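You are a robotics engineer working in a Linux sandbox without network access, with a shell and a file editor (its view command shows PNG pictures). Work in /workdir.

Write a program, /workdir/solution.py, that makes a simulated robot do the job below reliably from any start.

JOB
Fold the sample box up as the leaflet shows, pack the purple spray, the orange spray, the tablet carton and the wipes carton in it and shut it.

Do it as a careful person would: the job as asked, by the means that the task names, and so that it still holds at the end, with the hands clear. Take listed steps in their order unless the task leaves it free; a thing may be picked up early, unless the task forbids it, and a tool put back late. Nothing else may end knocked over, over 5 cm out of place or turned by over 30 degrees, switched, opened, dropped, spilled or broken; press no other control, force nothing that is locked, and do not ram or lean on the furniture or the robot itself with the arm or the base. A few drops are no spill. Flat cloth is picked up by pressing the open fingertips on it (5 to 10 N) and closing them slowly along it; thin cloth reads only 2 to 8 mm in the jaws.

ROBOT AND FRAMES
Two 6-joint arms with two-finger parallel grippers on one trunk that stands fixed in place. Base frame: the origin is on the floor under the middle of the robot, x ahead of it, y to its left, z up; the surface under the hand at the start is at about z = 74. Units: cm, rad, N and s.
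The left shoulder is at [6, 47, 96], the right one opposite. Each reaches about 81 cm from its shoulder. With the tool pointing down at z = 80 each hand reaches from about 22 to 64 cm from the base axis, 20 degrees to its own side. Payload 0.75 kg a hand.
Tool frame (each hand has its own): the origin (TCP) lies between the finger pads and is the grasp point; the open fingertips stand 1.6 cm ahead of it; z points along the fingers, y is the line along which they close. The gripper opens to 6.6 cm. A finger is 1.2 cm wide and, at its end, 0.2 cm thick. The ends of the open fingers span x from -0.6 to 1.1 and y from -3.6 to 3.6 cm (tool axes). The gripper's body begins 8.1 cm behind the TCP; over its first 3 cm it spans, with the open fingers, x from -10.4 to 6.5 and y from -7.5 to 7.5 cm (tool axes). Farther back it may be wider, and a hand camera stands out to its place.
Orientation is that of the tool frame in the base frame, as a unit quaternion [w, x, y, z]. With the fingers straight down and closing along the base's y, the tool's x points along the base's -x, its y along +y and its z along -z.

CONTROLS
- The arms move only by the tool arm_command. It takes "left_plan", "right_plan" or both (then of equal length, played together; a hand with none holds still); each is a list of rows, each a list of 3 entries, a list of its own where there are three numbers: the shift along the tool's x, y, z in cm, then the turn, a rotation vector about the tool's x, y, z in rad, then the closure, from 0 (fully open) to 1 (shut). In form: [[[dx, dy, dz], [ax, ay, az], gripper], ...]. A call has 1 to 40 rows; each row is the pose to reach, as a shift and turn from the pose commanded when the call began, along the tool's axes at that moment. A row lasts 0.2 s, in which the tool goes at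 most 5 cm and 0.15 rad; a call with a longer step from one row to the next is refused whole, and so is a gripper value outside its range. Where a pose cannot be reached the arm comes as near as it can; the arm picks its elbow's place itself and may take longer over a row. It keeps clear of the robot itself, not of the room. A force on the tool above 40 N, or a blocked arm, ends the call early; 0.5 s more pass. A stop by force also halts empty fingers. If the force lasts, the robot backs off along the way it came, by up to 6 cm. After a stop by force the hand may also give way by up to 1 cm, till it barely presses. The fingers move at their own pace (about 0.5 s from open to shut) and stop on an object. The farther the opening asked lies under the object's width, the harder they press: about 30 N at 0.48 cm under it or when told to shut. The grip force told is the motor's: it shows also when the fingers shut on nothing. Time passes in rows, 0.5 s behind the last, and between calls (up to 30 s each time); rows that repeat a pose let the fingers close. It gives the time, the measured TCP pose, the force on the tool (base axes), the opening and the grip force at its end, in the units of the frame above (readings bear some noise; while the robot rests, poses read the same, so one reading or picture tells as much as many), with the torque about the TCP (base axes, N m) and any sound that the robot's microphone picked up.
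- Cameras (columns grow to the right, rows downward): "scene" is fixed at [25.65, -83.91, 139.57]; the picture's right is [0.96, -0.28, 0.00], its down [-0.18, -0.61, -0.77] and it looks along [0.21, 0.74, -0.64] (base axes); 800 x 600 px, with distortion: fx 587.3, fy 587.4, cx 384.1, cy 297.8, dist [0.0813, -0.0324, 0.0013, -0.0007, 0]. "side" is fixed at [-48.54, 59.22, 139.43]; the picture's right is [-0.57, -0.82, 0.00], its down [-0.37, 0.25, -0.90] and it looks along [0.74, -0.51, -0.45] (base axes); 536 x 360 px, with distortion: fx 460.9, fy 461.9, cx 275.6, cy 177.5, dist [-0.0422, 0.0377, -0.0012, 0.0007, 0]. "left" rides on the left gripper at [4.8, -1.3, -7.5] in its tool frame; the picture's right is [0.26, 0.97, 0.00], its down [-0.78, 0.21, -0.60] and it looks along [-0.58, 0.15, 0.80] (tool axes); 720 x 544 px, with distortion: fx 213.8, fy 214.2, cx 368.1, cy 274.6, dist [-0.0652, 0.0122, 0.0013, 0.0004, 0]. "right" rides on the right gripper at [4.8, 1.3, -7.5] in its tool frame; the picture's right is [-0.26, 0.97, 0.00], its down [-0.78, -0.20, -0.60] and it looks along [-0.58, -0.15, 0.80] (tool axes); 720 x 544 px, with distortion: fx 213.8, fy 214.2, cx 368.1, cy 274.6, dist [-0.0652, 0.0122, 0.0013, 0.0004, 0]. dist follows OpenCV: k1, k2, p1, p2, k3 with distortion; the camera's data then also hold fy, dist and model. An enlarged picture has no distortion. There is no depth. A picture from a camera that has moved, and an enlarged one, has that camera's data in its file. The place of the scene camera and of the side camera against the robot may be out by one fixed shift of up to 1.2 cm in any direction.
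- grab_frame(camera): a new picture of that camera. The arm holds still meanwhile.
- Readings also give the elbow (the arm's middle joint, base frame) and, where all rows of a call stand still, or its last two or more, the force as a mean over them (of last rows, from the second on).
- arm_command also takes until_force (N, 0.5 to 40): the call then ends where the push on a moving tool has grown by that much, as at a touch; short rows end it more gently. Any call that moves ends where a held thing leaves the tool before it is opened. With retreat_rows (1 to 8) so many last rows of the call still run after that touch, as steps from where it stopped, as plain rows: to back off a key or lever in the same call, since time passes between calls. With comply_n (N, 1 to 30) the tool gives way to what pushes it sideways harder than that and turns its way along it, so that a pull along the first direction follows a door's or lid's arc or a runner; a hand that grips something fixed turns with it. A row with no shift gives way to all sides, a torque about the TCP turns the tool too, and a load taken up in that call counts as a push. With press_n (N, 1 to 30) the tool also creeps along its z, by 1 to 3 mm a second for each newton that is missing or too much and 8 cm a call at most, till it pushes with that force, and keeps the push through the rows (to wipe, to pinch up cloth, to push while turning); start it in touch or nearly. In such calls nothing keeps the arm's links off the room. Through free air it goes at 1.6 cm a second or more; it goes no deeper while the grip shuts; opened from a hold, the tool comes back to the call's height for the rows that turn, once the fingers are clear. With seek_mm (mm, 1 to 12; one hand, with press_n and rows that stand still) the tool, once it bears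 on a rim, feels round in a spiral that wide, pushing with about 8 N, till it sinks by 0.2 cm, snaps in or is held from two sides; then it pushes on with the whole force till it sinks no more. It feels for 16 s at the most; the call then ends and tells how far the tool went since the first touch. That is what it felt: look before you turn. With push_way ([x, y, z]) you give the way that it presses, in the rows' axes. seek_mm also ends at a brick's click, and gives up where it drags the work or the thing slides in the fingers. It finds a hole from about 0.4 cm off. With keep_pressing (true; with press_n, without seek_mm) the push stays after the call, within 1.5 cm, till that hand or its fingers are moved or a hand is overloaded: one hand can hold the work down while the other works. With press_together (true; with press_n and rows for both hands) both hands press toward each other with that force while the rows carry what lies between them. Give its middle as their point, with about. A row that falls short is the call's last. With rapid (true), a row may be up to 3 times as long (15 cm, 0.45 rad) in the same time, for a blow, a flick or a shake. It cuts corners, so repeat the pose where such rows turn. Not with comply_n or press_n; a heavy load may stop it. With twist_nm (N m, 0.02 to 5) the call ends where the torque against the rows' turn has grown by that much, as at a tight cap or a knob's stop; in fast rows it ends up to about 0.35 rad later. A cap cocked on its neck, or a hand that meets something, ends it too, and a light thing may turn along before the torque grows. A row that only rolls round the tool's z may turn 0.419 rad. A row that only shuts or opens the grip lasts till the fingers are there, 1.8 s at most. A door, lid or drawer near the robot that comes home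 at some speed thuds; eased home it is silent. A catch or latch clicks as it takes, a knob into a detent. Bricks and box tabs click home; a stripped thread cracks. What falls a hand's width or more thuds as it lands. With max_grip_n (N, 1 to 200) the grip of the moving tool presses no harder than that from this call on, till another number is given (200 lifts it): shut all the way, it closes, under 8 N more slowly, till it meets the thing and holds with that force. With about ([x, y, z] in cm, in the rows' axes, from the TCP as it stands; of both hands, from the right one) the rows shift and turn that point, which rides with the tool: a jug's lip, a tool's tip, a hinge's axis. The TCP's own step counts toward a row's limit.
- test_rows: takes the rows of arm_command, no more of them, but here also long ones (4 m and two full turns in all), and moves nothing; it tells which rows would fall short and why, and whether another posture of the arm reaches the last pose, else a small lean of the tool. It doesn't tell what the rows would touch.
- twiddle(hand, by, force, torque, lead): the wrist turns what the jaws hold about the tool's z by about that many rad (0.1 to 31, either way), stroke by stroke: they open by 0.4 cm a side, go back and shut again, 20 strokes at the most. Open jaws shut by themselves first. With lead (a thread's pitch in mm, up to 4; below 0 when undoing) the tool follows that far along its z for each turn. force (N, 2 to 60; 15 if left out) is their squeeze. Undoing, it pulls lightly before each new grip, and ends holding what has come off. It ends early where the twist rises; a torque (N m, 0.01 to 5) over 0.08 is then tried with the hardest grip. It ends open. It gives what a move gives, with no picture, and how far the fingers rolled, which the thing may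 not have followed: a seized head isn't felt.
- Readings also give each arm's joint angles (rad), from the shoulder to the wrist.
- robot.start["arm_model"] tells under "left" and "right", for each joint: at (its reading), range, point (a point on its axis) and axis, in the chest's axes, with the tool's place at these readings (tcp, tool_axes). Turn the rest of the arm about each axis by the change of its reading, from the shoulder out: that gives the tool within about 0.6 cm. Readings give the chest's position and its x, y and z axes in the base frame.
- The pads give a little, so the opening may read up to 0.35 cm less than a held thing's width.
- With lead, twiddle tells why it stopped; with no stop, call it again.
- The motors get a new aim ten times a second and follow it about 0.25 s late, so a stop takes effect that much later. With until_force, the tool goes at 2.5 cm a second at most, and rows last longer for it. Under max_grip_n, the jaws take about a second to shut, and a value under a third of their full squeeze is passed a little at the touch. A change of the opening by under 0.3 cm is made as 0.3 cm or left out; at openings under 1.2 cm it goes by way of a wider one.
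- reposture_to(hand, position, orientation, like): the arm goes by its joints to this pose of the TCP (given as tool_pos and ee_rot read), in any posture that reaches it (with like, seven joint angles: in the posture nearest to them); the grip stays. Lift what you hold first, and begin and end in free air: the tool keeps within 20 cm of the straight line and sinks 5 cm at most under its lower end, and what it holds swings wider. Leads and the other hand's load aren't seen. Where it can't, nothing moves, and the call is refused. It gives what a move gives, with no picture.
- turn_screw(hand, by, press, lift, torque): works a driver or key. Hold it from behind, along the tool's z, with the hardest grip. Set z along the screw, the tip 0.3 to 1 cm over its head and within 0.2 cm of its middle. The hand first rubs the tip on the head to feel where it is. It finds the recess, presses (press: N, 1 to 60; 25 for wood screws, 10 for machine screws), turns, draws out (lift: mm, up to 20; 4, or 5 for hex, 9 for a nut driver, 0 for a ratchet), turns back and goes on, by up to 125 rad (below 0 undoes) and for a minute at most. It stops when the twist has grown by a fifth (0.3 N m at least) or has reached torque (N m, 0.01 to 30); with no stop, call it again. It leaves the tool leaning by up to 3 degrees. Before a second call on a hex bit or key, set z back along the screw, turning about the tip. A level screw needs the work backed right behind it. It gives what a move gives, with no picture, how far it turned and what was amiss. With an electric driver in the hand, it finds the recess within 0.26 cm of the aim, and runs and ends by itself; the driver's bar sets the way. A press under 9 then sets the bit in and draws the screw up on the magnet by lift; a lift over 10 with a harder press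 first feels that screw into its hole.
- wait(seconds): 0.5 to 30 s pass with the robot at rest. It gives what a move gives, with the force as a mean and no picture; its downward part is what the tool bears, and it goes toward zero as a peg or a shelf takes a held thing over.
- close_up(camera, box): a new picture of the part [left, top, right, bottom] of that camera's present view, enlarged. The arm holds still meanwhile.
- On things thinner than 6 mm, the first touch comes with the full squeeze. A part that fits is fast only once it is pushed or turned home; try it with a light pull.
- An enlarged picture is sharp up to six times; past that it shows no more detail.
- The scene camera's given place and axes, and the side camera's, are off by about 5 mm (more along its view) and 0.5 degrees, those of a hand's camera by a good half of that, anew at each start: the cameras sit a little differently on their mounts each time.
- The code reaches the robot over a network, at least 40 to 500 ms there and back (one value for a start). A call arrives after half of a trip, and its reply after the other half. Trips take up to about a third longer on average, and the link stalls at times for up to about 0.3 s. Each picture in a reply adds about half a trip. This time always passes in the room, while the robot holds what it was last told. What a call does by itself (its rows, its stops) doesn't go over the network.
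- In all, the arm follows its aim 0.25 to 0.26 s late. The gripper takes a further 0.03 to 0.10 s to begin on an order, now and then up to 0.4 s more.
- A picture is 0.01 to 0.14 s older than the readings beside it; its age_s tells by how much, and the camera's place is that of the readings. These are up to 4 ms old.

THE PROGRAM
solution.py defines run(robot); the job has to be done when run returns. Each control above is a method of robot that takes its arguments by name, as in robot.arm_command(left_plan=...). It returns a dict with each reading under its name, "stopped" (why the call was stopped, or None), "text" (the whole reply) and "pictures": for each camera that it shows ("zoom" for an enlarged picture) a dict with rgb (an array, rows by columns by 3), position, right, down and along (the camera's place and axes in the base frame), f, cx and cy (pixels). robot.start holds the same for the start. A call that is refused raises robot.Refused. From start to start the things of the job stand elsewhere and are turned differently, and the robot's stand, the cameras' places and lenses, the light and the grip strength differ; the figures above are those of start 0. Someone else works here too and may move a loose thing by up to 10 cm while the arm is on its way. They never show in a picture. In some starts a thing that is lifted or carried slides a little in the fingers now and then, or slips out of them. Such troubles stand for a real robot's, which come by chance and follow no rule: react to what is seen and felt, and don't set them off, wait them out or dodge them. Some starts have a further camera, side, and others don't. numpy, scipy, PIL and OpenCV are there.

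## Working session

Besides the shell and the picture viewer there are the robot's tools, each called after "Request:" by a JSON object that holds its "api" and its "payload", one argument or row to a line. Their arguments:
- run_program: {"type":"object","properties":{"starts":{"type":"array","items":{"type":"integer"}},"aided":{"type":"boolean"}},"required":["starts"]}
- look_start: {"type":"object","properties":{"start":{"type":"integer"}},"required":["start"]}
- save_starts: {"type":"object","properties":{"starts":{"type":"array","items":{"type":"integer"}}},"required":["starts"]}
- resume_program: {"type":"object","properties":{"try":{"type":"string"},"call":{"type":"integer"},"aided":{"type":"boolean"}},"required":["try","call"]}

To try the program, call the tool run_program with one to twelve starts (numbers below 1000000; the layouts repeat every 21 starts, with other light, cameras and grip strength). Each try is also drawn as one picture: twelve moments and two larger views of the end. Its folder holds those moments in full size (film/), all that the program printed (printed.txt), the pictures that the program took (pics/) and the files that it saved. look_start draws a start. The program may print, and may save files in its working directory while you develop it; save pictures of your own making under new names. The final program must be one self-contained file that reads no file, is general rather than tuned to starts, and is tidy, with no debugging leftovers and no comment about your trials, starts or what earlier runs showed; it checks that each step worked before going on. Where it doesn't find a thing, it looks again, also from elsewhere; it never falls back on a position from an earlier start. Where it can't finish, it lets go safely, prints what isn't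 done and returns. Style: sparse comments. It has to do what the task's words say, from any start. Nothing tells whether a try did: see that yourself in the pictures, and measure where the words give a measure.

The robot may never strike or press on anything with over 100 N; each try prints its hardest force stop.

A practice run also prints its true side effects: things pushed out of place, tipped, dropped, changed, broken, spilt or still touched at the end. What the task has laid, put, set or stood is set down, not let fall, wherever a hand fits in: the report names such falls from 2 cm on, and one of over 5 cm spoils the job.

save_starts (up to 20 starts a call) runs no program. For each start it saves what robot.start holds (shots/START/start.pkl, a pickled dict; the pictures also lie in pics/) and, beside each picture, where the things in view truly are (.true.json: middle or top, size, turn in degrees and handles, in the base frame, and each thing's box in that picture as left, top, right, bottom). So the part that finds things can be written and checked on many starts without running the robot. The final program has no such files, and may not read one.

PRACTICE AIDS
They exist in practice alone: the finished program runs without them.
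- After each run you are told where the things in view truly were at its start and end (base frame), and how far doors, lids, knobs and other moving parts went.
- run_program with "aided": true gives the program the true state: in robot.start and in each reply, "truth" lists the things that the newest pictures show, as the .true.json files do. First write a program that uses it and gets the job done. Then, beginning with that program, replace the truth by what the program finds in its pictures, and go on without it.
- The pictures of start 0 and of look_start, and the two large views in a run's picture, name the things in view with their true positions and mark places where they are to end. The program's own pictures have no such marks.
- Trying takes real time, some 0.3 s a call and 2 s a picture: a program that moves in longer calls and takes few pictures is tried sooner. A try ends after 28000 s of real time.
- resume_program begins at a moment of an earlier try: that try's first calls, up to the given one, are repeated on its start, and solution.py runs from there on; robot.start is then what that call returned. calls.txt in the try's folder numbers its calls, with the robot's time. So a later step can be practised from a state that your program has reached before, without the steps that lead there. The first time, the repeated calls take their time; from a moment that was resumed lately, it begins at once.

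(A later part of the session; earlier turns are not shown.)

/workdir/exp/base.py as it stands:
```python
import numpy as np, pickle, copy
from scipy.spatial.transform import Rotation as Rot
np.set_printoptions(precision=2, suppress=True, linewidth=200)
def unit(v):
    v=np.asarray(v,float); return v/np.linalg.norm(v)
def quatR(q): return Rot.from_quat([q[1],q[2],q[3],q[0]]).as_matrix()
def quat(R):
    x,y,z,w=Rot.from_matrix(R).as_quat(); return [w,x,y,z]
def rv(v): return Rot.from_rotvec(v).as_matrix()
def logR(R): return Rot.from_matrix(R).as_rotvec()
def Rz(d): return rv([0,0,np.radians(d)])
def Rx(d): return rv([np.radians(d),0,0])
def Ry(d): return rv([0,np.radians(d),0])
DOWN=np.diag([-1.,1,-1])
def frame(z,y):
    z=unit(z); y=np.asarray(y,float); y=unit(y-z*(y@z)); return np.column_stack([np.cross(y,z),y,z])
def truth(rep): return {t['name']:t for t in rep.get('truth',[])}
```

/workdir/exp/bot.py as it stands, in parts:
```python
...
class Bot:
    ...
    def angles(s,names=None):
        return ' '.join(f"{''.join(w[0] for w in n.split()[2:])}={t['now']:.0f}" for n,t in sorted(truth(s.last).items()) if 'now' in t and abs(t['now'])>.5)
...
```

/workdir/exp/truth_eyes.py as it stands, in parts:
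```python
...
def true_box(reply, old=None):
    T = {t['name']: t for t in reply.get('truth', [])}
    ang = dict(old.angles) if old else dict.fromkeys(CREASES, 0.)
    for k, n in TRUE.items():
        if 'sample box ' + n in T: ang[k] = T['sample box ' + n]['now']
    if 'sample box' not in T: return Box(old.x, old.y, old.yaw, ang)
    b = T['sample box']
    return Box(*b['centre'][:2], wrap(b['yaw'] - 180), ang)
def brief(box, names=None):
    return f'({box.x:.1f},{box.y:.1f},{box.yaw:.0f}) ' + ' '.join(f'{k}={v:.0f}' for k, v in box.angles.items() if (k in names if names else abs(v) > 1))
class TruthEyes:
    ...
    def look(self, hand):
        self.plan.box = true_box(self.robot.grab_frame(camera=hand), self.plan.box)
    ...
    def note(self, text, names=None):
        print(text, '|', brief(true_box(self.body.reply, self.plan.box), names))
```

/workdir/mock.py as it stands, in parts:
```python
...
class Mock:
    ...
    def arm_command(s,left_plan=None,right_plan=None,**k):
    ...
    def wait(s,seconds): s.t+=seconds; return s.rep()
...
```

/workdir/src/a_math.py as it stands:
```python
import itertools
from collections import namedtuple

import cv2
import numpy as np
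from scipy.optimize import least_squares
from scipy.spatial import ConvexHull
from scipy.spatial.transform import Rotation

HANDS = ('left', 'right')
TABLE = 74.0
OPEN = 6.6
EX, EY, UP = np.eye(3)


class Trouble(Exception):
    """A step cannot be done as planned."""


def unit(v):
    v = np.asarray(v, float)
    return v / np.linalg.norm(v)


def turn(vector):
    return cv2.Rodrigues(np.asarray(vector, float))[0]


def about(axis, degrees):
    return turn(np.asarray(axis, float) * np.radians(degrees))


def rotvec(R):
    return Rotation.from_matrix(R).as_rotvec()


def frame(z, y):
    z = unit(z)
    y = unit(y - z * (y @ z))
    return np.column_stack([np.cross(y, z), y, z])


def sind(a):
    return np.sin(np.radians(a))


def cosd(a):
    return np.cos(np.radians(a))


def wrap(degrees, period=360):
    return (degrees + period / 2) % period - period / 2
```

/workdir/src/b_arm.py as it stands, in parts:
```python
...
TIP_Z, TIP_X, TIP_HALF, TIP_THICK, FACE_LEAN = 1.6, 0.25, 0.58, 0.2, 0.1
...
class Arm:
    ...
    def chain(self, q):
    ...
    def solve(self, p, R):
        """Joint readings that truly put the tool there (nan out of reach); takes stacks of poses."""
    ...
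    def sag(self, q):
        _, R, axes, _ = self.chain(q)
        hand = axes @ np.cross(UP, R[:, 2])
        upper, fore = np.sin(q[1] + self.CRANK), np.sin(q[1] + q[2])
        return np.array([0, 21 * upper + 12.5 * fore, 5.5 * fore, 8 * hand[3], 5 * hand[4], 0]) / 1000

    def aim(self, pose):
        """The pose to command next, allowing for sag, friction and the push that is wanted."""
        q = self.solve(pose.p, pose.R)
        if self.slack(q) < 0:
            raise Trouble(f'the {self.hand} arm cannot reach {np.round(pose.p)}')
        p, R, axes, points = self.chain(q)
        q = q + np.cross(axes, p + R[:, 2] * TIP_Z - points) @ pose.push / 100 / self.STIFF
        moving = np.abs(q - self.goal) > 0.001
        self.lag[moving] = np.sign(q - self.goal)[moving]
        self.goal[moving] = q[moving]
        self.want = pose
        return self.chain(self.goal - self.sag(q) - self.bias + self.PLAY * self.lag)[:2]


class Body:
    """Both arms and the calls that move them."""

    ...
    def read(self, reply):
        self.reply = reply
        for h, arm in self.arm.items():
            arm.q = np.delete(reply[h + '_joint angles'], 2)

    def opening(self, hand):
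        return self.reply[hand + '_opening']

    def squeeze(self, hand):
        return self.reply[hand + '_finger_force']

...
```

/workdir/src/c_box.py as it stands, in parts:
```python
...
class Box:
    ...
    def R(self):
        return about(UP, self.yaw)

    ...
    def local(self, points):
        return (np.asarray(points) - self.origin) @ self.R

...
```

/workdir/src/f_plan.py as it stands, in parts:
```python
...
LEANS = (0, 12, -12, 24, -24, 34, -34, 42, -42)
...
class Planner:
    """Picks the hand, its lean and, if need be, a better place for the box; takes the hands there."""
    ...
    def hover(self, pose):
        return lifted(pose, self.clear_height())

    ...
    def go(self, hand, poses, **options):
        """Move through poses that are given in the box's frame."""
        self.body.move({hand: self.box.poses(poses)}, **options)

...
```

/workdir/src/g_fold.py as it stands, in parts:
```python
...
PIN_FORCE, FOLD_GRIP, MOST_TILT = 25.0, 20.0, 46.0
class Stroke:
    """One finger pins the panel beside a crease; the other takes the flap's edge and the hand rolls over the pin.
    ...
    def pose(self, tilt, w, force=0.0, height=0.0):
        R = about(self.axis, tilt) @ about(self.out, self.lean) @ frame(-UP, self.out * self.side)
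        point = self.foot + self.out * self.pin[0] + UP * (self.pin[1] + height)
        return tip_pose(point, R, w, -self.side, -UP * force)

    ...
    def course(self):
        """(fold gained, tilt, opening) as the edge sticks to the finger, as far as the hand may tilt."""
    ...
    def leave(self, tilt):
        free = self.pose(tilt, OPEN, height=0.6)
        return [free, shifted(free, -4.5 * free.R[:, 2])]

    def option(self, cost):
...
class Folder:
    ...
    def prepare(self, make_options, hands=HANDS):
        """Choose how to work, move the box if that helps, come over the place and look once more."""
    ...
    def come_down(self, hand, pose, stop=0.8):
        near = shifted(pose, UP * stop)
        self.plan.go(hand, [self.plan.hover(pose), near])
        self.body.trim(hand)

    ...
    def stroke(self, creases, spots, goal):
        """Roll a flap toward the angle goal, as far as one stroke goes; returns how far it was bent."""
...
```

```bash
cd /workdir && cat src/f_plan.py src/g_fold.py exp/truth_eyes.py exp/m1.py b.sh
```

```text
# ---------------------------------------------------------------- choosing and reaching a way to work

Option = namedtuple('Option', 'cost poses folds touches pin args')
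PLATFORM_X, PLATFORM_TOP = 16.5, 86.5
LEANS = (0, 12, -12, 24, -24, 34, -34, 42, -42)


def hand_corners(pose):
    return np.vstack([finger_corners(pose.w), HOUSING_POINTS]) @ pose.R.T + pose.p


def shifted(pose, by):
    return pose._replace(p=pose.p + by, push=(0, 0, 0))


def lifted(pose, height):
    """The pose raised till no part of the hand is lower than height."""
    return shifted(pose, UP * max(0.0, height - hand_corners(pose)[:, 2].min()))


class Planner:
    """Picks the hand, its lean and, if need be, a better place for the box; takes the hands there."""

    def __init__(self, body):
        self.body = body
        self.box = self.home = None
        self.things = np.zeros((0, 3))

    def clear_height(self):
        return max(self.box.points()[:, 2].max(), 4.0) + 2.5

    def hover(self, pose):
        return lifted(pose, self.clear_height())

    def clears_box(self, option):
        others = [n for n in PANELS if n not in option.touches]
        steps = list(zip(option.poses, option.folds))
        for pose, folds in (steps[0], steps[-1]):
            steps += [(blend(pose, self.hover(pose), f), folds) for f in (0.25, 0.5, 0.75)]
        for pose, folds in steps:
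            box = self.box.folded(folds)
            raised = box.points(others)
            if (housing_gap(pose, box.points()) < 0.8 or finger_gap(pose, raised[raised[:, 2] > 0.5]) < 0.3
                    or (HOUSING_POINTS @ pose.R[2]).min() + pose.p[2] < 1.3):
                return False
        return True

    def clears_room(self, poses):
        for pose in poses:
            corners = hand_corners(pose)
            beyond = self.home.local(corners)
            if ((corners[:, 0] < PLATFORM_X) & (corners[:, 2] < PLATFORM_TOP)).any():
                return False
            if (beyond[:, 0] > 16.0 + 0.4 * beyond[:, 2]).any():
                return False
            if len(self.things) and min(housing_gap(pose, self.things), finger_gap(pose, self.things)) < 0.5:
                return False
        return True

    def strain(self, hand, poses, shifts):
        """For each shift of the poses, how near the arm comes to its limits (inf: beyond them)."""
        arm = self.body.arm[hand]
        p = np.array([a.p for a in poses]) + shifts[:, None]
        q = arm.solve(p, np.broadcast_to([a.R for a in poses], p.shape + (3,)))
        slack = arm.slack(q).min(1)
        smooth = (np.abs(np.diff(q, axis=1)) < 2.0).all((1, 2))
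        span = (Arm.UPPER + Arm.FORE) * np.cos((q[..., 2] - Arm.CRANK) / 2)
        span = np.maximum(span[:, 1:-1].max(1), span.max(1) - 1.5)
        cost = (np.maximum(0.25 - slack, 0) * 6) ** 2 + (np.maximum(span - 50, 0) / 4) ** 2
        return np.where((slack > 0.06) & smooth & (span < 57), cost, np.inf)

    def places(self):
        """Shifts of the box that keep it on ground that it has covered or toward the robot."""
        points = self.box.world(self.box.points()[::3])
        shifts = [np.zeros(3)]
        for x, y in itertools.product(range(-8, 9), range(-10, 11, 2)):
            shift = self.home.R @ [x, y, 0]
            there = self.home.local(points + shift)
            centre = self.box.origin + shift
            if (np.hypot(x, y) > 1.5 and there[:, 0].max() < 15.0 and -33.5 < there[:, 1].min()
                    and there[:, 1].max() < 18.6 and centre[0] > self.home.x - 8 and centre[0] > 33):
                if not len(self.things) or np.linalg.norm(
                        (points + shift)[:, None, :2] - self.things[::4, :2], axis=2).min() > 1.2:
                    shifts.append(shift)
        return np.array(shifts)

    def choose(self, options, hands=HANDS, may_shift=True, moves_along=False):
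        """The best (hand, option, shift of the box)."""
        shifts = self.places() if may_shift else np.zeros((1, 3))
        toll = np.where(shifts.any(1), 1.5 + 0.15 * np.linalg.norm(shifts, axis=1), 0)
        table_edge = self.home.world(PANELS['floor'].outline)[:, 0].min()
        ranked, placed = [], []
        for i, option in enumerate(options):
            placed.append(self.box.poses([self.hover(option.poses[0]), *option.poses, self.hover(option.poses[-1])]))
            borne = self.box.world(option.pin)[0] + shifts[:, 0] > table_edge
            for hand in hands:
                cost = np.where(borne, option.cost + toll + self.strain(hand, placed[i], shifts), np.inf)
                ranked += [(cost[k], i, hand, k) for k in np.flatnonzero(np.isfinite(cost))]
        fits = {}
        for _, i, hand, k in sorted(ranked):
            if i not in fits:
                fits[i] = moves_along or self.clears_box(options[i])
            if fits[i] and self.clears_room([shifted(a, shifts[k]) for a in placed[i]]):
                return hand, options[i], shifts[k]
        raise Trouble('no hand can get there')

    def go(self, hand, poses, **options):
        """Move through poses that are given in the box's frame."""
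        self.body.move({hand: self.box.poses(poses)}, **options)

    def travel(self, hand, goal):
        """Go to a pose in free air by the joints, keeping over the box."""
        arm = self.body.arm[hand]
        self.body.rezero(hand)
        height = TABLE + (self.clear_height() if self.box else 15.0) - 0.3
        start = lifted(arm.want, height)
        a, b = arm.solve(start.p, start.R), arm.solve(goal.p, goal.R)
        if min(arm.slack(a), arm.slack(b)) < 0:
            raise Trouble(f'the {hand} arm cannot get over the box')
        steps = np.linspace(0, 1, int(np.abs(b - a).max() / 0.12) + 2)[1:]
        way = [lifted(Pose(*arm.place(a + (b - a) * f), start.w + (goal.w - start.w) * f), height) for f in steps[:-1]]
        self.body.move({hand: [start, *way, goal]}, step=4.0, swing=0.13)

    def park(self, hand):
        arm = self.body.arm[hand]
        goal = Pose(np.array([27.0, 36.0 * arm.side, 98.0]), frame(-UP, EY))
        if np.linalg.norm(self.body.pose(hand).p - goal.p) > 3:
            self.travel(hand, goal)

    def come_over(self, hand, pose):
        """Bring the hand over a pose that is given in the box's frame, the other one out of the way."""
        self.park(HANDS[hand == 'left'])
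        self.travel(hand, self.box.poses([self.hover(pose)])[0])


# ---------------------------------------------------------------- folding

PIN_FORCE, FOLD_GRIP, MOST_TILT = 25.0, 20.0, 46.0


class Stroke:
    """One finger pins the panel beside a crease; the other takes the flap's edge and the hand rolls over the pin.

    Worked out across the crease: s runs outward from it, h up from the table.
    """

    def __init__(self, box, creases, along, lean, side, rise):
        self.creases, self.lean, self.side = creases, lean, side
        panel = PANELS[creases[0]]
        self.out = panel.out
        self.axis = np.cross(self.out, UP)
        self.foot = panel.hinge * [1, 1, 0] + self.axis * along
        self.start = {c: box.angles[c] for c in creases}
        self.edge = self.outermost(box)
        self.flat = self.edge[1] < 1.5
        self.pin = np.array([max(self.edge[0] + 0.45 - OPEN - TIP_THICK, -3.5), CARD])
        self.wide = OPEN
        self.level = -np.degrees(CARD / 6.0)
        self.rise = rise

    def outermost(self, box):
        """The flap's point that the outer finger meets, with all that the flap carries."""
        carried = [self.creases[0]] + ['rim', 'inner'] * (self.creases[0] == 'front') + self.creases[1:]
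        frames, found = panel_frames(box.angles), []
        for name in carried:
            R, t = frames[name]
            near = PANEL_POINTS[name][np.abs((PANEL_POINTS[name] - self.foot) @ self.axis) < 0.8]
            found += [(near + UP * face) @ R.T + t - self.foot for face in (-CARD / 2, CARD / 2)]
        found = np.vstack(found) @ np.column_stack([self.out, UP])
        return found[np.argmax(found @ [1, -0.05])]

    def pose(self, tilt, w, force=0.0, height=0.0):
        R = about(self.axis, tilt) @ about(self.out, self.lean) @ frame(-UP, self.out * self.side)
        point = self.foot + self.out * self.pin[0] + UP * (self.pin[1] + height)
        return tip_pose(point, R, w, -self.side, -UP * force)

    def reach(self, edge, tilt):
        """How far the edge is from the pin along the jaws and up the finger."""
        s, h = edge - self.pin
        return s * cosd(tilt) + h * sind(tilt), h * cosd(tilt) - s * sind(tilt)

    def width(self, edge, tilt):
        across, up = self.reach(edge, tilt)
        return across - TIP_THICK - FACE_LEAN * max(up, 0)

    def course(self):
        """(fold gained, tilt, opening) as the edge sticks to the finger, as far as the hand may tilt."""
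        depth = self.reach(self.edge, self.level)[1]
        s, h = self.edge - [0, CARD / 2]
        course, tilt = [], self.level
        for gain in np.linspace(0, self.rise, int(self.rise / 2) + 2):
            edge = np.array([s * cosd(gain) - h * sind(gain), s * sind(gain) + h * cosd(gain) + CARD / 2])
            span = edge - self.pin
            sticking = np.degrees(np.arctan2(span[1], span[0]) - np.arcsin(min(depth / np.hypot(*span), 1)))
            steep = np.degrees(np.arctan2(h, s)) + gain
            tilt = max(tilt, sticking, steep - 78 if gain else tilt)
            if tilt > MOST_TILT and steep - MOST_TILT < 60:
                break
            course.append((gain, min(tilt, MOST_TILT), self.width(edge, min(tilt, MOST_TILT))))
        return course

    def folds(self, gain):
        return {c: self.start[c] + max(gain, 0) / len(self.creases) for c in self.creases}

    def leave(self, tilt):
        free = self.pose(tilt, OPEN, height=0.6)
        return [free, shifted(free, -4.5 * free.R[:, 2])]

    def option(self, cost):
        course = self.course()
        keys = [course[len(course) // 2], course[-1]]
        poses = [self.pose(self.level, self.wide)] + [self.pose(tilt, w) for _, tilt, w in keys] + self.leave(keys[1][1])
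        gains = [0] + [k[0] for k in keys] + [keys[1][0] - 22] * 2
        touches = self.creases + ['rim', 'inner'] * (self.creases[0] == 'front')
        return Option(cost, poses, [self.folds(g) for g in gains], touches, self.foot + self.out * self.pin[0], self)


class Folder:
    def __init__(self, planner, eyes):
        self.plan, self.eyes, self.body = planner, eyes, planner.body
        self.spring = 22.0

    def prepare(self, make_options, hands=HANDS):
        """Choose how to work, move the box if that helps, come over the place and look once more."""
        for _ in range(4):
            hand, option, shift = self.plan.choose(make_options(), hands)
            if shift.any():
                self.drag(shift)
                continue
            before = self.plan.box
            self.plan.come_over(hand, option.poses[0])
            self.eyes.look(hand)
            if np.linalg.norm(self.plan.box.origin - before.origin) < 1.0:
                return hand, option.args
        raise Trouble('the box does not stay where it is put')

    def come_down(self, hand, pose, stop=0.8):
        near = shifted(pose, UP * stop)
        self.plan.go(hand, [self.plan.hover(pose), near])
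        self.body.trim(hand)

    def drag(self, shift):
        by = shift @ self.plan.box.R
        options = []
        for yaw, lean in itertools.product(range(0, 360, 45), LEANS):
            R = about(UP, yaw) @ about(EY, lean) @ frame(-UP, EY)
            pose = tip_pose(UP * CARD, R, 5.0)
            options.append(Option((lean / 30) ** 2, [pose], [{}], [], UP * 0, pose))
        for option in options:
            option.poses.append(shifted(option.poses[0], by))
            option.folds.append({})
        options = [o for o in options if self.plan.clears_box(o._replace(poses=o.poses[:1], folds=[{}]))]
        hand, option, _ = self.plan.choose(options, may_shift=False, moves_along=True)
        start, end = option.poses
        self.plan.come_over(hand, start)
        self.eyes.look(hand)
        self.come_down(hand, start)
        press = -UP * 10
        self.plan.go(hand, [start, start._replace(push=press), end._replace(push=press), end, self.plan.hover(end)], step=1.0)
        self.plan.box = Box(*(self.plan.box.origin + shift)[:2], self.plan.box.yaw, self.plan.box.angles)
        self.eyes.look(hand)

    def stroke(self, creases, spots, goal):
        """Roll a flap toward the angle goal, as far as one stroke goes; returns how far it was bent."""
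        def make(along, lean, side):
            now = sum(self.plan.box.angles[c] for c in creases)
            return Stroke(self.plan.box, creases, along, lean, side, max(goal - now, 2.0))

        def options():
            return [make(along, lean, side).option(0.1 * rank + (lean / 30) ** 2)
                    for rank, along in enumerate(spots) for lean in LEANS for side in (1, -1)]

        hand, chosen = self.prepare(options)
        stroke = make((chosen.foot - PANELS[creases[0]].hinge) @ chosen.axis, chosen.lean, chosen.side)
        level, course = stroke.level, stroke.course()
        self.come_down(hand, stroke.pose(level, stroke.wide))
        self.plan.go(hand, [stroke.pose(level, stroke.wide), stroke.pose(level, stroke.wide, PIN_FORCE)], step=0.5)
        expected = course[0][2]
        self.plan.go(hand, [stroke.pose(level, expected, PIN_FORCE)._replace(w=max(expected - 1.0, 0))], max_grip_n=8)
        met = self.body.opening(hand)
        if stroke.flat:
            for part, grip in ((course[1:4], 9), (course[4:8], 15), (course[8:14], FOLD_GRIP), (course[14:20], FOLD_GRIP), (course[20:], FOLD_GRIP)):
                self.plan.go(hand, [stroke.pose(tilt, w, PIN_FORCE)._replace(w=w - 1.3) for _, tilt, w in part],
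                             max_grip_n=grip)
                self.eyes.note(f'    tilt {part[-1][1]:.0f} op {self.body.opening(hand)} N {self.body.squeeze(hand)}', creases)
        else:
            self.plan.go(hand, [stroke.pose(tilt, w, PIN_FORCE)._replace(w=max(min(w, met) - 0.25, 0))
                                for _, tilt, w in course], max_grip_n=FOLD_GRIP)
        gain, tilt, w = course[-1]
        self.body.arm[hand].want = self.body.arm[hand].want._replace(w=self.body.opening(hand))
        self.eyes.note(f'{creases} {hand} lean {stroke.lean} exp {expected:.2f} met {met:.2f} end w {w:.2f} op {self.body.opening(hand)} N {self.body.squeeze(hand)} tilt {tilt:.0f} planned {sum(stroke.start.values())+gain:.0f} F {self.body.reply[hand+"_force"]}', creases)
        away = stroke.leave(tilt)
        self.plan.go(hand, [stroke.pose(tilt, self.body.opening(hand), height=0.2), *away, self.plan.hover(away[-1])])
        self.plan.box = self.plan.box.folded(stroke.folds(gain - self.spring))
        self.eyes.look(hand)
        return sum(stroke.start.values()) + gain

    def raise_flap(self, creases, spots, low, high):
        """Stroke till the flap rests between low and high degrees."""
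        extra = self.spring
        for _ in range(4):
            if sum(self.plan.box.angles[c] for c in creases) >= low:
                return
            goal = (low + high) / 2 + extra
            bent = self.stroke(creases, spots, goal)
            rest = sum(self.plan.box.angles[c] for c in creases)
            self.eyes.note('   rest', creases)
            if bent > goal - 3 and rest > low - 15:
                extra = bent - rest
        raise Trouble(f'the {creases[0]} does not stay up')


TRUE = {'front': 'front wall', 'rim': 'wall top', 'inner': 'inner wall', 'back': 'back wall', 'lid': 'lid', 'flap': 'lid flap'}
for m, sd in (('+', 'left'), ('-', 'right')):
    TRUE.update({'side' + m: sd + ' side', 'fore ear' + m: sd + ' front ear', 'rear ear' + m: sd + ' back ear', 'wing' + m: sd + ' lid wing'})
CAL9 = {'left': [-0.05, 0.49, 0.16, 0.06, -1.98, 0.02, -0.47, 0.07, 0.56, -0.36, 0.15, 0], 'right': [0.91, -0.19, -0.02, -2.82, -1.13, -1.08, -0.27, 0.09, 0.14, 0.11, 0.48, 0.04]}
np.set_printoptions(precision=2, suppress=True, linewidth=200)
def true_box(reply, old=None):
    T = {t['name']: t for t in reply.get('truth', [])}
    ang = dict(old.angles) if old else dict.fromkeys(CREASES, 0.)
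    for k, n in TRUE.items():
        if 'sample box ' + n in T: ang[k] = T['sample box ' + n]['now']
    if 'sample box' not in T: return Box(old.x, old.y, old.yaw, ang)
    b = T['sample box']
    return Box(*b['centre'][:2], wrap(b['yaw'] - 180), ang)
def brief(box, names=None):
    return f'({box.x:.1f},{box.y:.1f},{box.yaw:.0f}) ' + ' '.join(f'{k}={v:.0f}' for k, v in box.angles.items() if (k in names if names else abs(v) > 1))
class TruthEyes:
    def __init__(self, plan):
        self.plan, self.body, self.robot = plan, plan.body, plan.body.robot
        for h in HANDS: self.body.arm[h].calibrate(np.array(CAL9[h]) * ([np.pi / 180] * 6 + [1] * 3 + [np.pi / 180] * 3))
        plan.home = Box(38.3, -8.9, -4)
        plan.box = true_box(self.robot.start, Box(38.3, -8.9, -4, globals().get('ANGLES')))
    def look(self, hand):
        self.plan.box = true_box(self.robot.grab_frame(camera=hand), self.plan.box)
    def zoom(self, p=(0, 0, 2), half=70, cam='scene'):
        c = self.robot.start['pictures'].get(cam) or self.robot.grab_frame(camera=cam)['pictures'][cam]; v = self.plan.box.world(p) - c['position']
        u, w = c['cx'] + c['f'] * (v @ c['right']) / (v @ c['along']), c['cy'] + c['f'] * (v @ c['down']) / (v @ c['along'])
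        self.plan.box = true_box(self.robot.close_up(camera=cam, box=[int(u - half), int(w - half * .75), int(u + half), int(w + half * .75)]), self.plan.box)
    def note(self, text, names=None):
        print(text, '|', brief(true_box(self.body.reply, self.plan.box), names))
def run(robot):
    body = Body(robot); plan = Planner(body); eyes = TruthEyes(plan); f = Folder(plan, eyes)
    for m in '+-':
        f.raise_flap(['side' + m], (0, 3, -3, 5.5, -5.5), 86, 90)
    eyes.zoom()
#!/bin/bash
cd /workdir; cat src/a_math.py src/b_arm.py src/c_box.py src/f_plan.py src/g_fold.py exp/truth_eyes.py "$@" > solution.py
```

Request:
{"api": "run_program", "payload": {
  "starts": [9],
  "aided": true
}}

```text
start 9: the program crashed; ended at 73 s after 66 calls; force stops 1, the hardest at 40 N; side effects: none; picture: runs/024_start9/film.png
truly, at the start (base frame, cm): sample box middle [38.3, -8.9, 74.1], turned 176.0 degrees; purple spray middle [27.6, 26.2, 76.1], turned -92.0 degrees; sample box inside top [38.3, -9.1, 74.3], turned 176.0 degrees; orange spray middle [27.4, 19.8, 76.1], turned -92.0 degrees; tablet carton middle [50.3, 14.1, 75.1], turned 4.0 degrees; wipes carton middle [51.7, 25.2, 75.0], turned 37.0 degrees; bottle rest middle [27.4, 23.0, 74.6], turned -92.0 degrees; sample box right side middle [26.3, -8.1, 74.1], turned to 0.0 degrees (shut 90.0, open 0.0); sample box right front ear middle [27.0, 2.6, 74.1], turned to -0.0 degrees (shut 90.0, open 0.0); sample box inner wall middle [39.4, 7.0, 74.1], turned to 0.0 degrees (shut 90.0, open 0.0); sample box right back ear middle [25.6, -18.6, 74.1], turned to 0.0 degrees (shut 90.0, open 0.0); sample box front wall middle [39.0, 1.6, 74.1], turned to -0.0 degrees (shut 90.0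, open 0.0); sample box wall top middle [39.2, 4.4, 74.1], turned to -0.0 degrees (shut 90.0, open 0.0); sample box back wall middle [37.6, -19.5, 74.1], turned to -0.0 degrees (shut 90.0, open 0.0); sample box left side middle [50.3, -9.7, 74.1], turned to 0.0 degrees (shut 90.0, open 0.0); sample box right lid wing middle [25.9, -29.1, 74.1], turned to 0.0 degrees (shut 90.0, open 0.0)
truly, at the end (base frame, cm): sample box middle [33.0, -8.6, 74.2], turned 178.0 degrees; purple spray middle [27.6, 26.2, 76.1], turned -92.0 degrees; sample box inside top [33.0, -8.7, 74.3], turned 178.0 degrees; orange spray middle [27.4, 19.8, 76.1], turned -92.0 degrees; tablet carton middle [50.3, 14.1, 75.1], turned 4.0 degrees; wipes carton middle [51.7, 25.2, 75.0], turned 37.0 degrees; sample box left back ear middle [44.6, -19.6, 74.3], turned to 0.4 degrees (shut 90.0, open 0.0); sample box left side middle [45.1, -9.1, 74.3], turned to 3.1 degrees (shut 90.0, open 0.0); sample box back wall middle [32.6, -19.1, 74.2], turned to -0.0 degrees (shut 90.0, open 0.0); sample box left lid wing middle [43.2, -30.0, 74.2], turned to 0.2 degrees (shut 90.0, open 0.0); sample box left front ear middle [45.5, 1.7, 74.3], turned to 0.8 degrees (shut 90.0, open 0.0); sample box lid middle [32.2, -29.2, 74.1], turned to 0.0 degrees (shut 90.0, open 0.0); sample box front wall middle [33.5, 2.0, 74.2], turned to 0.4 degrees (shut 90.0, open 0.0); sample box wall top middle [33.6, 4.7, 74.2], turned to 0.2 degrees (shut 90.0, open 0.0); sample box right back ear middle [20.6, -18.5, 74.2], turned to 0.4 degrees (shut 90.0, open 0.0); sample box right side middle [21.0, -8.0, 74.2], turned to 0.2 degrees (shut 90.0, open 0.0)
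truly, parts that move: sample box right side turns from 90 (shut) to 0 (open) degrees: 0 at the start, 0 to 0.2 on the way, 0.2 at the end; sample box right front ear turns from 90 (shut) to 0 (open) degrees: -0 at the start, -0 to -0 on the way, 0 at the end; sample box inner wall turns from 90 (shut) to 0 (open) degrees: 0 at the start, 0 to 0.2 on the way, 0.2 at the end; sample box right back ear turns from 90 (shut) to 0 (open) degrees: 0 at the start, 0 to 0.4 on the way, 0.4 at the end; sample box front wall turns from 90 (shut) to 0 (open) degrees: -0 at the start, -0 to 0.5 on the way, 0.4 at the end; sample box wall top turns from 90 (shut) to 0 (open) degrees: -0 at the start, -0 to 0.2 on the way, 0.2 at the end; sample box back wall turns from 90 (shut) to 0 (open) degrees: -0 at the start, -0 to 0.2 on the way, -0 at the end; sample box left side turns from 90 (shut) to 0 (open) degrees: 0 at the start, 0 to 13.5 on the way, 3.1 at the end
    tilt 2 op 6.07 N 8.7 | (35.5,-8.7,-2) side+=6
    tilt 7 op 5.99 N 15.5 | (35.5,-8.7,-2) side+=13
    tilt 16 op 4.7 N 0.2 | (35.4,-8.7,-2) side+=0
    tilt 25 op 4.62 N 0.1 | (35.4,-8.7,-2) side+=0
    tilt 46 op 4.03 N 0.0 | (35.4,-8.7,-2) side+=0
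['side+'] right lean 0 exp 6.16 met 6.07 end w 5.40 op 4.03 N 0.0 tilt 46 planned 63 F [6.9, 4.8, 25.5] | (35.4,-8.7,-2) side+=0
   rest | (34.0,-8.6,-2) side+=0
    tilt 2 op 6.07 N 8.6 | (34.1,-8.6,-2) side+=6
    tilt 8 op 5.99 N 15.2 | (34.1,-8.6,-2) side+=14
    tilt 17 op 4.62 N 0.1 | (34.0,-8.6,-2) side+=3
    tilt 26 op 4.55 N 0.0 | (34.0,-8.6,-2) side+=3
    tilt 45 op 4.0 N 0.0 | (34.0,-8.6,-2) side+=3
['side+'] right lean 0 exp 6.15 met 6.07 end w 5.41 op 4.0 N 0.0 tilt 45 planned 62 F [4.1, 4.9, 27.5] | (34.0,-8.6,-2) side+=3
   rest | (33.0,-8.6,-2) side+=3
Traceback (most recent call last):
  File "solution.py", line 721, in run
    f.raise_flap(['side' + m], (0, 3, -3, 5.5, -5.5), 86, 90)
    ~~~~~~~~~~~~^^^^^^^^^^^^^^^^^^^^^^^^^^^^^^^^^^^^^^^^^^^^^
  File "solution.py", line 681, in raise_flap
    bent = self.stroke(creases, spots, goal)
  File "solution.py", line 653, in stroke
    self.plan.go(hand, [stroke.pose(level, stroke.wide), stroke.pose(level, stroke.wide, PIN_FORCE)], step=0.5)
    ~~~~~~~~~~~~^^^^^^^^^^^^^^^^^^^^^^^^^^^^^^^^^^^^^^^^^^^^^^^^^^^^^^^^^^^^^^^^^^^^^^^^^^^^^^^^^^^^^^^^^^^^^^^
  File "solution.py", line 485, in go
    self.body.move({hand: self.box.poses(poses)}, **options)
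    ~~~~~~~~~~~~~~^^^^^^^^^^^^^^^^^^^^^^^^^^^^^^^^^^^^^^^^^^
  File "solution.py", line 208, in move
    self.send({h: aims[h][i:i + 40] for h in ways}, options)
    ~~~~~~~~~^^^^^^^^^^^^^^^^^^^^^^^^^^^^^^^^^^^^^^^^^^^^^^^
  File "solution.py", line 228, in send
    raise Trouble(f"a move was stopped: {self.reply['stopped']}")
<run_path>.Trouble: a move was stopped: stopped in row 6 (right hand): the force on the tool passed its limit at 40 N (the readings are from after the stop); the commanded pose is now the measured one
```

```bash
cd /workdir && cat > exp/m4.py <<'EOF'
def probe(f, creases, along, grip, press, hold=(), top=40, hands=HANDS, shift=True):
    plan, body, eyes = f.plan, f.body, f.eyes
    def make(lean, side): return Stroke(plan.box, creases, along, lean, side, top)
    hand, chosen = f.prepare(lambda: [make(l, s).option((l / 30) ** 2) for l in LEANS for s in (1, -1)], hands)
    st = make(chosen.lean, chosen.side); level, course = st.level, st.course()
    print(creases, hand, 'lean', st.lean, 'grip', grip, 'press', press, brief(plan.box))
    f.come_down(hand, st.pose(level, st.wide))
    plan.go(hand, [st.pose(level, st.wide), st.pose(level, st.wide, press)], step=0.5)
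    def say(tag):
        b = true_box(body.reply, plan.box); a = body.pose(hand)
        tips = [b.local(a.p + a.R @ [TIP_X, s * st.side * a.w / 2, TIP_Z]) - st.foot for s in (-1, 1)]
        th = b.angles[creases[0]]
        s, h = tips[1] @ st.out, tips[1][2] - .15
        print(f' {tag} t={body.reply["time_s"]:.1f} th={th:.1f} op={a.w:.2f} N={body.squeeze(hand)} in=({tips[0] @ st.out:.2f},{tips[0][2]:.2f}) out=({s*cosd(th)+h*sind(th):.2f},{h*cosd(th)-s*sind(th):.2f}) Fz={body.reply[hand+"_force"][2]}')
        return body.squeeze(hand) > 4
    say('down')
    plan.go(hand, [st.pose(level, course[0][2], press)._replace(w=course[0][2] - 1.0)], max_grip_n=grip)
    say('grip')
    for i, (g, tilt, w) in enumerate(course):
        if i % 2 or i == 0: continue
        plan.go(hand, [st.pose(tilt, w, press)._replace(w=w - 1.0)], max_grip_n=grip)
        if not say(f'g{g:.0f}'): break
        if i in hold:
            body.read(body.robot.wait(seconds=3)); body.read(body.robot.arm_command(**{hand + '_plan': [[[0, 0, 0], [0, 0, 0], 1 - (w - 1) / OPEN]]}))
            if not say('hold'): break
    body.arm[hand].want = body.arm[hand].want._replace(w=body.opening(hand))
    away = st.leave(tilt)
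    plan.go(hand, [st.pose(tilt, body.opening(hand), height=0.3), st.pose(tilt, body.opening(hand), height=0.6), *away, plan.hover(away[-1])])
    eyes.look(hand); print('  rest', brief(plan.box))
def run(robot):
    body = Body(robot); plan = Planner(body); eyes = TruthEyes(plan); f = Folder(plan, eyes)
    probe(f, ['side-'], 0, 14, 16, hold=(6, 8))
    probe(f, ['side-'], 0, 16, 18)
    probe(f, ['wing+'], 0, 20, 22, hold=(6,))
EOF
./b.sh exp/m4.py && python3 mock.py 9 | tail -5
```

```text
 down t=45.2 th=0.0 op=6.60 N=0 in=(-3.59,-1.70) out=(2.98,-2.51) Fz=0
 grip t=46.4 th=0.0 op=5.16 N=0 in=(-2.43,-0.30) out=(2.71,-0.81) Fz=0
 g4 t=47.6 th=0.0 op=5.15 N=0 in=(-2.40,-0.28) out=(2.74,-0.57) Fz=0
  rest (38.3,-8.9,-4) 
mock ok 50.6 23
```

Request:
{"api": "run_program", "payload": {
  "starts": [9],
  "aided": true
}}

```text
start 9: the program ran to its end; ended at 86 s after 106 calls; force stops 0; side effects: none; picture: runs/025_start9/film.png
truly, at the start (base frame, cm): sample box middle [38.3, -8.9, 74.1], turned 176.0 degrees; purple spray middle [27.6, 26.2, 76.1], turned -92.0 degrees; sample box inside top [38.3, -9.1, 74.3], turned 176.0 degrees; orange spray middle [27.4, 19.8, 76.1], turned -92.0 degrees; tablet carton middle [50.3, 14.1, 75.1], turned 4.0 degrees; wipes carton middle [51.7, 25.2, 75.0], turned 37.0 degrees; bottle rest middle [27.4, 23.0, 74.6], turned -92.0 degrees; sample box right side middle [26.3, -8.1, 74.1], turned to 0.0 degrees (shut 90.0, open 0.0); sample box right front ear middle [27.0, 2.6, 74.1], turned to -0.0 degrees (shut 90.0, open 0.0); sample box inner wall middle [39.4, 7.0, 74.1], turned to 0.0 degrees (shut 90.0, open 0.0); sample box right back ear middle [25.6, -18.6, 74.1], turned to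 0.0 degrees (shut 90.0, open 0.0); sample box front wall middle [39.0, 1.6, 74.1], turned to -0.0 degrees (shut 90.0, open 0.0); sample box wall top middle [39.2, 4.4, 74.1], turned to -0.0 degrees (shut 90.0, open 0.0); sample box back wall middle [37.6, -19.5, 74.1], turned to -0.0 degrees (shut 90.0, open 0.0); sample box left side middle [50.3, -9.7, 74.1], turned to 0.0 degrees (shut 90.0, open 0.0); sample box right lid wing middle [25.9, -29.1, 74.1], turned to 0.0 degrees (shut 90.0, open 0.0)
truly, at the end (base frame, cm): sample box middle [38.3, -8.6, 74.2], turned 174.0 degrees; purple spray middle [27.6, 26.2, 76.1], turned -92.0 degrees; sample box inside top [38.3, -8.7, 74.3], turned 174.0 degrees; orange spray middle [27.4, 19.8, 76.1], turned -92.0 degrees; tablet carton middle [50.3, 14.1, 75.1], turned 4.0 degrees; wipes carton middle [51.7, 25.2, 75.0], turned 37.0 degrees; sample box left lid wing middle [47.0, -30.6, 74.5], turned to 11.5 degrees (shut 90.0, open 0.0); sample box lid middle [36.1, -29.1, 74.1], turned to 0.0 degrees (shut 90.0, open 0.0); sample box left back ear middle [49.2, -20.3, 74.2], turned to 0.0 degrees (shut 90.0, open 0.0); sample box lid flap middle [35.1, -38.6, 74.2], turned to 0.1 degrees (shut 90.0, open 0.0); sample box back wall middle [37.2, -19.1, 74.2], turned to -0.0 degrees (shut 90.0, open 0.0); sample box right lid wing middle [25.1, -28.2, 74.2], turned to 0.0 degrees (shut 90.0, open 0.0); sample box left side middle [50.3, -9.9, 74.2], turned to 0.0 degrees (shut 90.0, open 0.0); sample box right back ear middle [25.3, -17.8, 74.8], turned to 0.0 degrees (shut 90.0, open 0.0); bottle rest middle [27.4, 23.0, 74.6], turned -92.0 degrees; sample box right side middle [26.4, -7.3, 74.8], turned to 15.0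 degrees (shut 90.0, open 0.0)
truly, parts that move: sample box right side turns from 90 (shut) to 0 (open) degrees: 0 at the start, 0 to 38.8 on the way, 15 at the end; sample box right front ear turns from 90 (shut) to 0 (open) degrees: -0 at the start, -0 to -0 on the way, -0 at the end; sample box inner wall turns from 90 (shut) to 0 (open) degrees: 0 at the start, 0 to 0 on the way, -0 at the end; sample box right back ear turns from 90 (shut) to 0 (open) degrees: 0 at the start, 0 to 0 on the way, 0 at the end; sample box front wall turns from 90 (shut) to 0 (open) degrees: -0 at the start, -0 to 0.1 on the way, 0.1 at the end; sample box wall top turns from 90 (shut) to 0 (open) degrees: -0 at the start, -0 to -0 on the way, -0 at the end; sample box back wall turns from 90 (shut) to 0 (open) degrees: -0 at the start, -0.1 to -0 on the way, -0 at the end; sample box left side turns from 90 (shut) to 0 (open) degrees: 0 at the start, 0 to 0 on the way, 0 at the end
3,-0.01) Fz=22.0
 g19 t=26.8 th=17.9 op=5.66 N=13.4 in=(-1.06,0.40) out=(4.70,-0.02) Fz=21.7
 g23 t=27.8 th=21.0 op=5.62 N=11.9 in=(-1.04,0.42) out=(4.71,-0.01) Fz=21.6
 g27 t=29.2 th=24.1 op=5.37 N=9.6 in=(-0.79,0.42) out=(4.73,0.00) Fz=22.2
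 g30 t=30.1 th=27.3 op=5.37 N=8.5 in=(-0.79,0.42) out=(4.75,-0.01) Fz=22.0
 g34 t=31.5 th=7.8 op=4.81 N=0.0 in=(-0.56,0.41) out=(4.11,1.64) Fz=20.9
  rest (38.5,-8.9,-4) side-=8
['side-'] right lean 0 grip 16 press 18 (38.5,-8.9,-4) side-=8
 down t=40.3 th=7.8 op=6.59 N=0.1 in=(-1.41,0.44) out=(5.12,-0.74) Fz=29.7
 grip t=41.4 th=7.8 op=5.55 N=15.9 in=(-0.91,0.38) out=(4.58,-0.66) Fz=29.3
 g4 t=42.4 th=11.1 op=5.51 N=15.8 in=(-0.89,0.36) out=(4.58,-0.68) Fz=27.4
 g8 t=43.3 th=14.6 op=5.51 N=15.4 in=(-0.91,0.34) out=(4.57,-0.70) Fz=25.9
 g11 t=44.2 th=18.2 op=5.48 N=14.8 in=(-0.84,0.40) out=(4.64,-0.68) Fz=25.8
 g15 t=45.3 th=21.7 op=5.48 N=13.6 in=(-0.84,0.46) out=(4.68,-0.63) Fz=26.1
 g19 t=46.1 th=24.9 op=5.44 N=13.5 in=(-0.86,0.38) out=(4.61,-0.70) Fz=25.7
 g23 t=47.5 th=28.1 op=5.25 N=10.4 in=(-0.72,0.42) out=(4.60,-0.64) Fz=25.4
 g27 t=48.5 th=31.1 op=5.22 N=10.4 in=(-0.75,0.46) out=(4.59,-0.60) Fz=24.9
 g30 t=49.9 th=34.7 op=5.18 N=12.4 in=(-0.72,0.43) out=(4.59,-0.63) Fz=25.1
 g34 t=50.8 th=37.6 op=5.14 N=10.6 in=(-0.72,0.38) out=(4.54,-0.66) Fz=24.5
 g38 t=51.7 th=38.7 op=4.85 N=6.7 in=(-0.37,0.41) out=(4.61,-0.62) Fz=22.9
  rest (39.1,-8.8,-5) side-=15
['wing+'] right lean -12 grip 20 press 22 (39.1,-8.8,-5) side-=15
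 down t=65.8 th=-0.0 op=6.55 N=0.0 in=(-2.29,0.43) out=(4.25,-0.04) Fz=30.1
 grip t=67.2 th=0.8 op=5.44 N=8.4 in=(-1.46,0.28) out=(3.97,-0.15) Fz=11.4
 g4 t=68.1 th=2.9 op=5.37 N=6.6 in=(-1.41,0.35) out=(3.96,-0.04) Fz=14.9
 g8 t=69.2 th=6.6 op=5.37 N=6.2 in=(-1.46,0.28) out=(3.92,-0.12) Fz=13.0
 g11 t=70.1 th=9.4 op=5.37 N=5.7 in=(-1.46,0.35) out=(3.94,-0.05) Fz=13.8
 hold t=74.5 th=9.5 op=5.37 N=5.9 in=(-1.37,0.37) out=(4.03,-0.03) Fz=12.4
 g15 t=75.4 th=12.3 op=5.33 N=5.2 in=(-1.41,0.27) out=(3.95,-0.14) Fz=13.0
 g19 t=76.8 th=16.0 op=5.29 N=8.8 in=(-1.46,0.31) out=(3.89,-0.10) Fz=11.5
 g23 t=77.8 th=18.9 op=5.25 N=8.1 in=(-1.36,0.38) out=(3.99,-0.06) Fz=12.4
 g27 t=78.7 th=21.9 op=5.25 N=7.5 in=(-1.39,0.34) out=(3.97,-0.08) Fz=10.2
 g30 t=80.1 th=25.6 op=5.22 N=8.3 in=(-1.46,0.35) out=(3.92,-0.05) Fz=12.8
 g34 t=81.5 th=28.4 op=5.14 N=7.9 in=(-1.43,0.38) out=(3.91,-0.02) Fz=11.8
 g38 t=83.0 th=31.8 op=5.03 N=6.9 in=(-1.35,0.37) out=(3.91,-0.05) Fz=11.3
  rest (38.3,-8.6,-6) side-=15 wing+=12
```

```bash
cd /workdir && head -14 runs/025_start9/printed.txt; sed -n 1,200p runs/025_start9/calls.txt | cut -c1-150 | sed -n '75,106p'
```

```text
['side-'] right lean 0 grip 14 press 16 (38.3,-8.9,-4) 
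 down t=11.1 th=0.0 op=6.59 N=0.1 in=(-1.53,0.47) out=(5.05,-0.01) Fz=30.4
 grip t=12.1 th=0.0 op=5.77 N=12.5 in=(-0.99,0.38) out=(4.77,-0.02) Fz=24.3
 g4 t=13.0 th=3.5 op=5.77 N=12.2 in=(-0.99,0.38) out=(4.79,-0.04) Fz=23.6
 g8 t=14.0 th=7.0 op=5.74 N=11.5 in=(-1.03,0.34) out=(4.73,-0.08) Fz=23.2
 g11 t=15.5 th=10.6 op=5.74 N=12.5 in=(-1.00,0.39) out=(4.78,-0.04) Fz=24.0
 hold t=20.1 th=10.6 op=5.74 N=12.8 in=(-1.07,0.41) out=(4.72,-0.00) Fz=24.1
 g15 t=21.0 th=14.2 op=5.70 N=12.3 in=(-1.00,0.42) out=(4.77,-0.02) Fz=22.0
 hold t=25.4 th=14.4 op=5.70 N=12.3 in=(-1.05,0.42) out=(4.73,-0.01) Fz=22.0
 g19 t=26.8 th=17.9 op=5.66 N=13.4 in=(-1.06,0.40) out=(4.70,-0.02) Fz=21.7
 g23 t=27.8 th=21.0 op=5.62 N=11.9 in=(-1.04,0.42) out=(4.71,-0.01) Fz=21.6
 g27 t=29.2 th=24.1 op=5.37 N=9.6 in=(-0.79,0.42) out=(4.73,0.00) Fz=22.2
 g30 t=30.1 th=27.3 op=5.37 N=8.5 in=(-0.79,0.42) out=(4.75,-0.01) Fz=22.0
 g34 t=31.5 th=7.8 op=4.81 N=0.0 in=(-0.56,0.41) out=(4.11,1.64) Fz=20.9
75 62.2 s grab_frame
76 62.4 s test_rows
77 63.8 s arm_command
78 64.0 s test_rows
79 65.8 s arm_command
80 65.9 s test_rows
81 67.2 s arm_command
82 67.3 s test_rows
83 68.1 s arm_command
84 68.2 s test_rows
85 69.2 s arm_command
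86 69.3 s test_rows
87 70.1 s arm_command
88 73.7 s wait
89 74.5 s arm_command
90 74.6 s test_rows
91 75.4 s arm_command
92 75.5 s test_rows
93 76.8 s arm_command
94 76.9 s test_rows
95 77.8 s arm_command
96 77.9 s test_rows
97 78.7 s arm_command
98 78.8 s test_rows
99 80.1 s arm_command
100 80.2 s test_rows
101 81.5 s arm_command
102 81.6 s test_rows
103 83.0 s arm_command
104 83.1 s test_rows
105 86.0 s arm_command
106 86.2 s grab_frame
```

```bash
cd /workdir
python3 - <<'EOF'
import re
p='/workdir/src/b_arm.py'; s=open(p).read()
old=s[s.index("        p, R, axes, points = self.chain(q)\n        q = q + np.cross"):s.index("        self.want = pose\n")]
new='''        p, R, axes, points = self.chain(q)
        levers = np.cross(axes, p + R[:, 2] * TIP_Z - points) / 100
        q = q + levers @ pose.push / self.STIFF
        moving = np.abs(q - self.goal) > 0.001
        self.lag[moving] = np.sign(q - self.goal)[moving]
        self.goal[moving] = q[moving]
        spare, force = np.zeros(6), np.linalg.norm(pose.push)
        if force > 12:
            friction = np.linalg.solve(np.hstack([levers, axes]).T.T, self.PLAY * self.STIFF * self.lag)[:3]
            spare = levers @ pose.push / force * np.clip(-friction @ pose.push / force, 0, force - 12) / self.STIFF
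'''
s=s.replace(old,new).replace("np.hstack([levers, axes]).T.T","np.hstack([levers, axes])")
s=s.replace("return self.chain(self.goal - self.sag(q)","return self.chain(self.goal + spare - self.sag(q)")
open(p,'w').write(s)
p='/workdir/src/g_fold.py'; s=open(p).read()
old=s[s.index("        if stroke.flat:\n"):s.index("        else:\n            self.plan.go(hand, [stroke.pose(tilt, w, PIN_FORCE)._replace(w=max(min")]
new='''        if stroke.flat:
            for part, grip in ((course[1:4], 8), (course[4:], FOLD_GRIP)):
                self.plan.go(hand, [stroke.pose(tilt, w, PIN_FORCE)._replace(w=course[-1][2] - 1.0) for _, tilt, w in part],
                             max_grip_n=grip)
                self.eyes.note(f'    tilt {part[-1][1]:.0f} op {self.body.opening(hand)} N {self.body.squeeze(hand)}', creases)
'''
s=s.replace(old,new).replace("PIN_FORCE, FOLD_GRIP, MOST_TILT = 25.0, 20.0, 46.0","PIN_FORCE, FOLD_GRIP, MOST_TILT = 21.0, 13.5, 46.0")
s=s.replace("_replace(w=max(expected - 1.0, 0))], max_grip_n=8)","_replace(w=max(min(course[-1][2], expected) - 1.0 if stroke.flat else expected - 1.0, 0))], max_grip_n=8)")
open(p,'w').write(s)
EOF
./b.sh exp/m1.py && python3 mock.py 9 | tail -3
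```

```text
['side-'] right lean 0 exp 5.68 met 4.68 end w 2.72 op 2.472278111927375 N 0 tilt 31 planned 110 F [0, 0, 0] | (37.3,-8.8,-4) side-=41
   rest | (37.3,-8.8,-4) side-=88
mock ok 128.4 40
```

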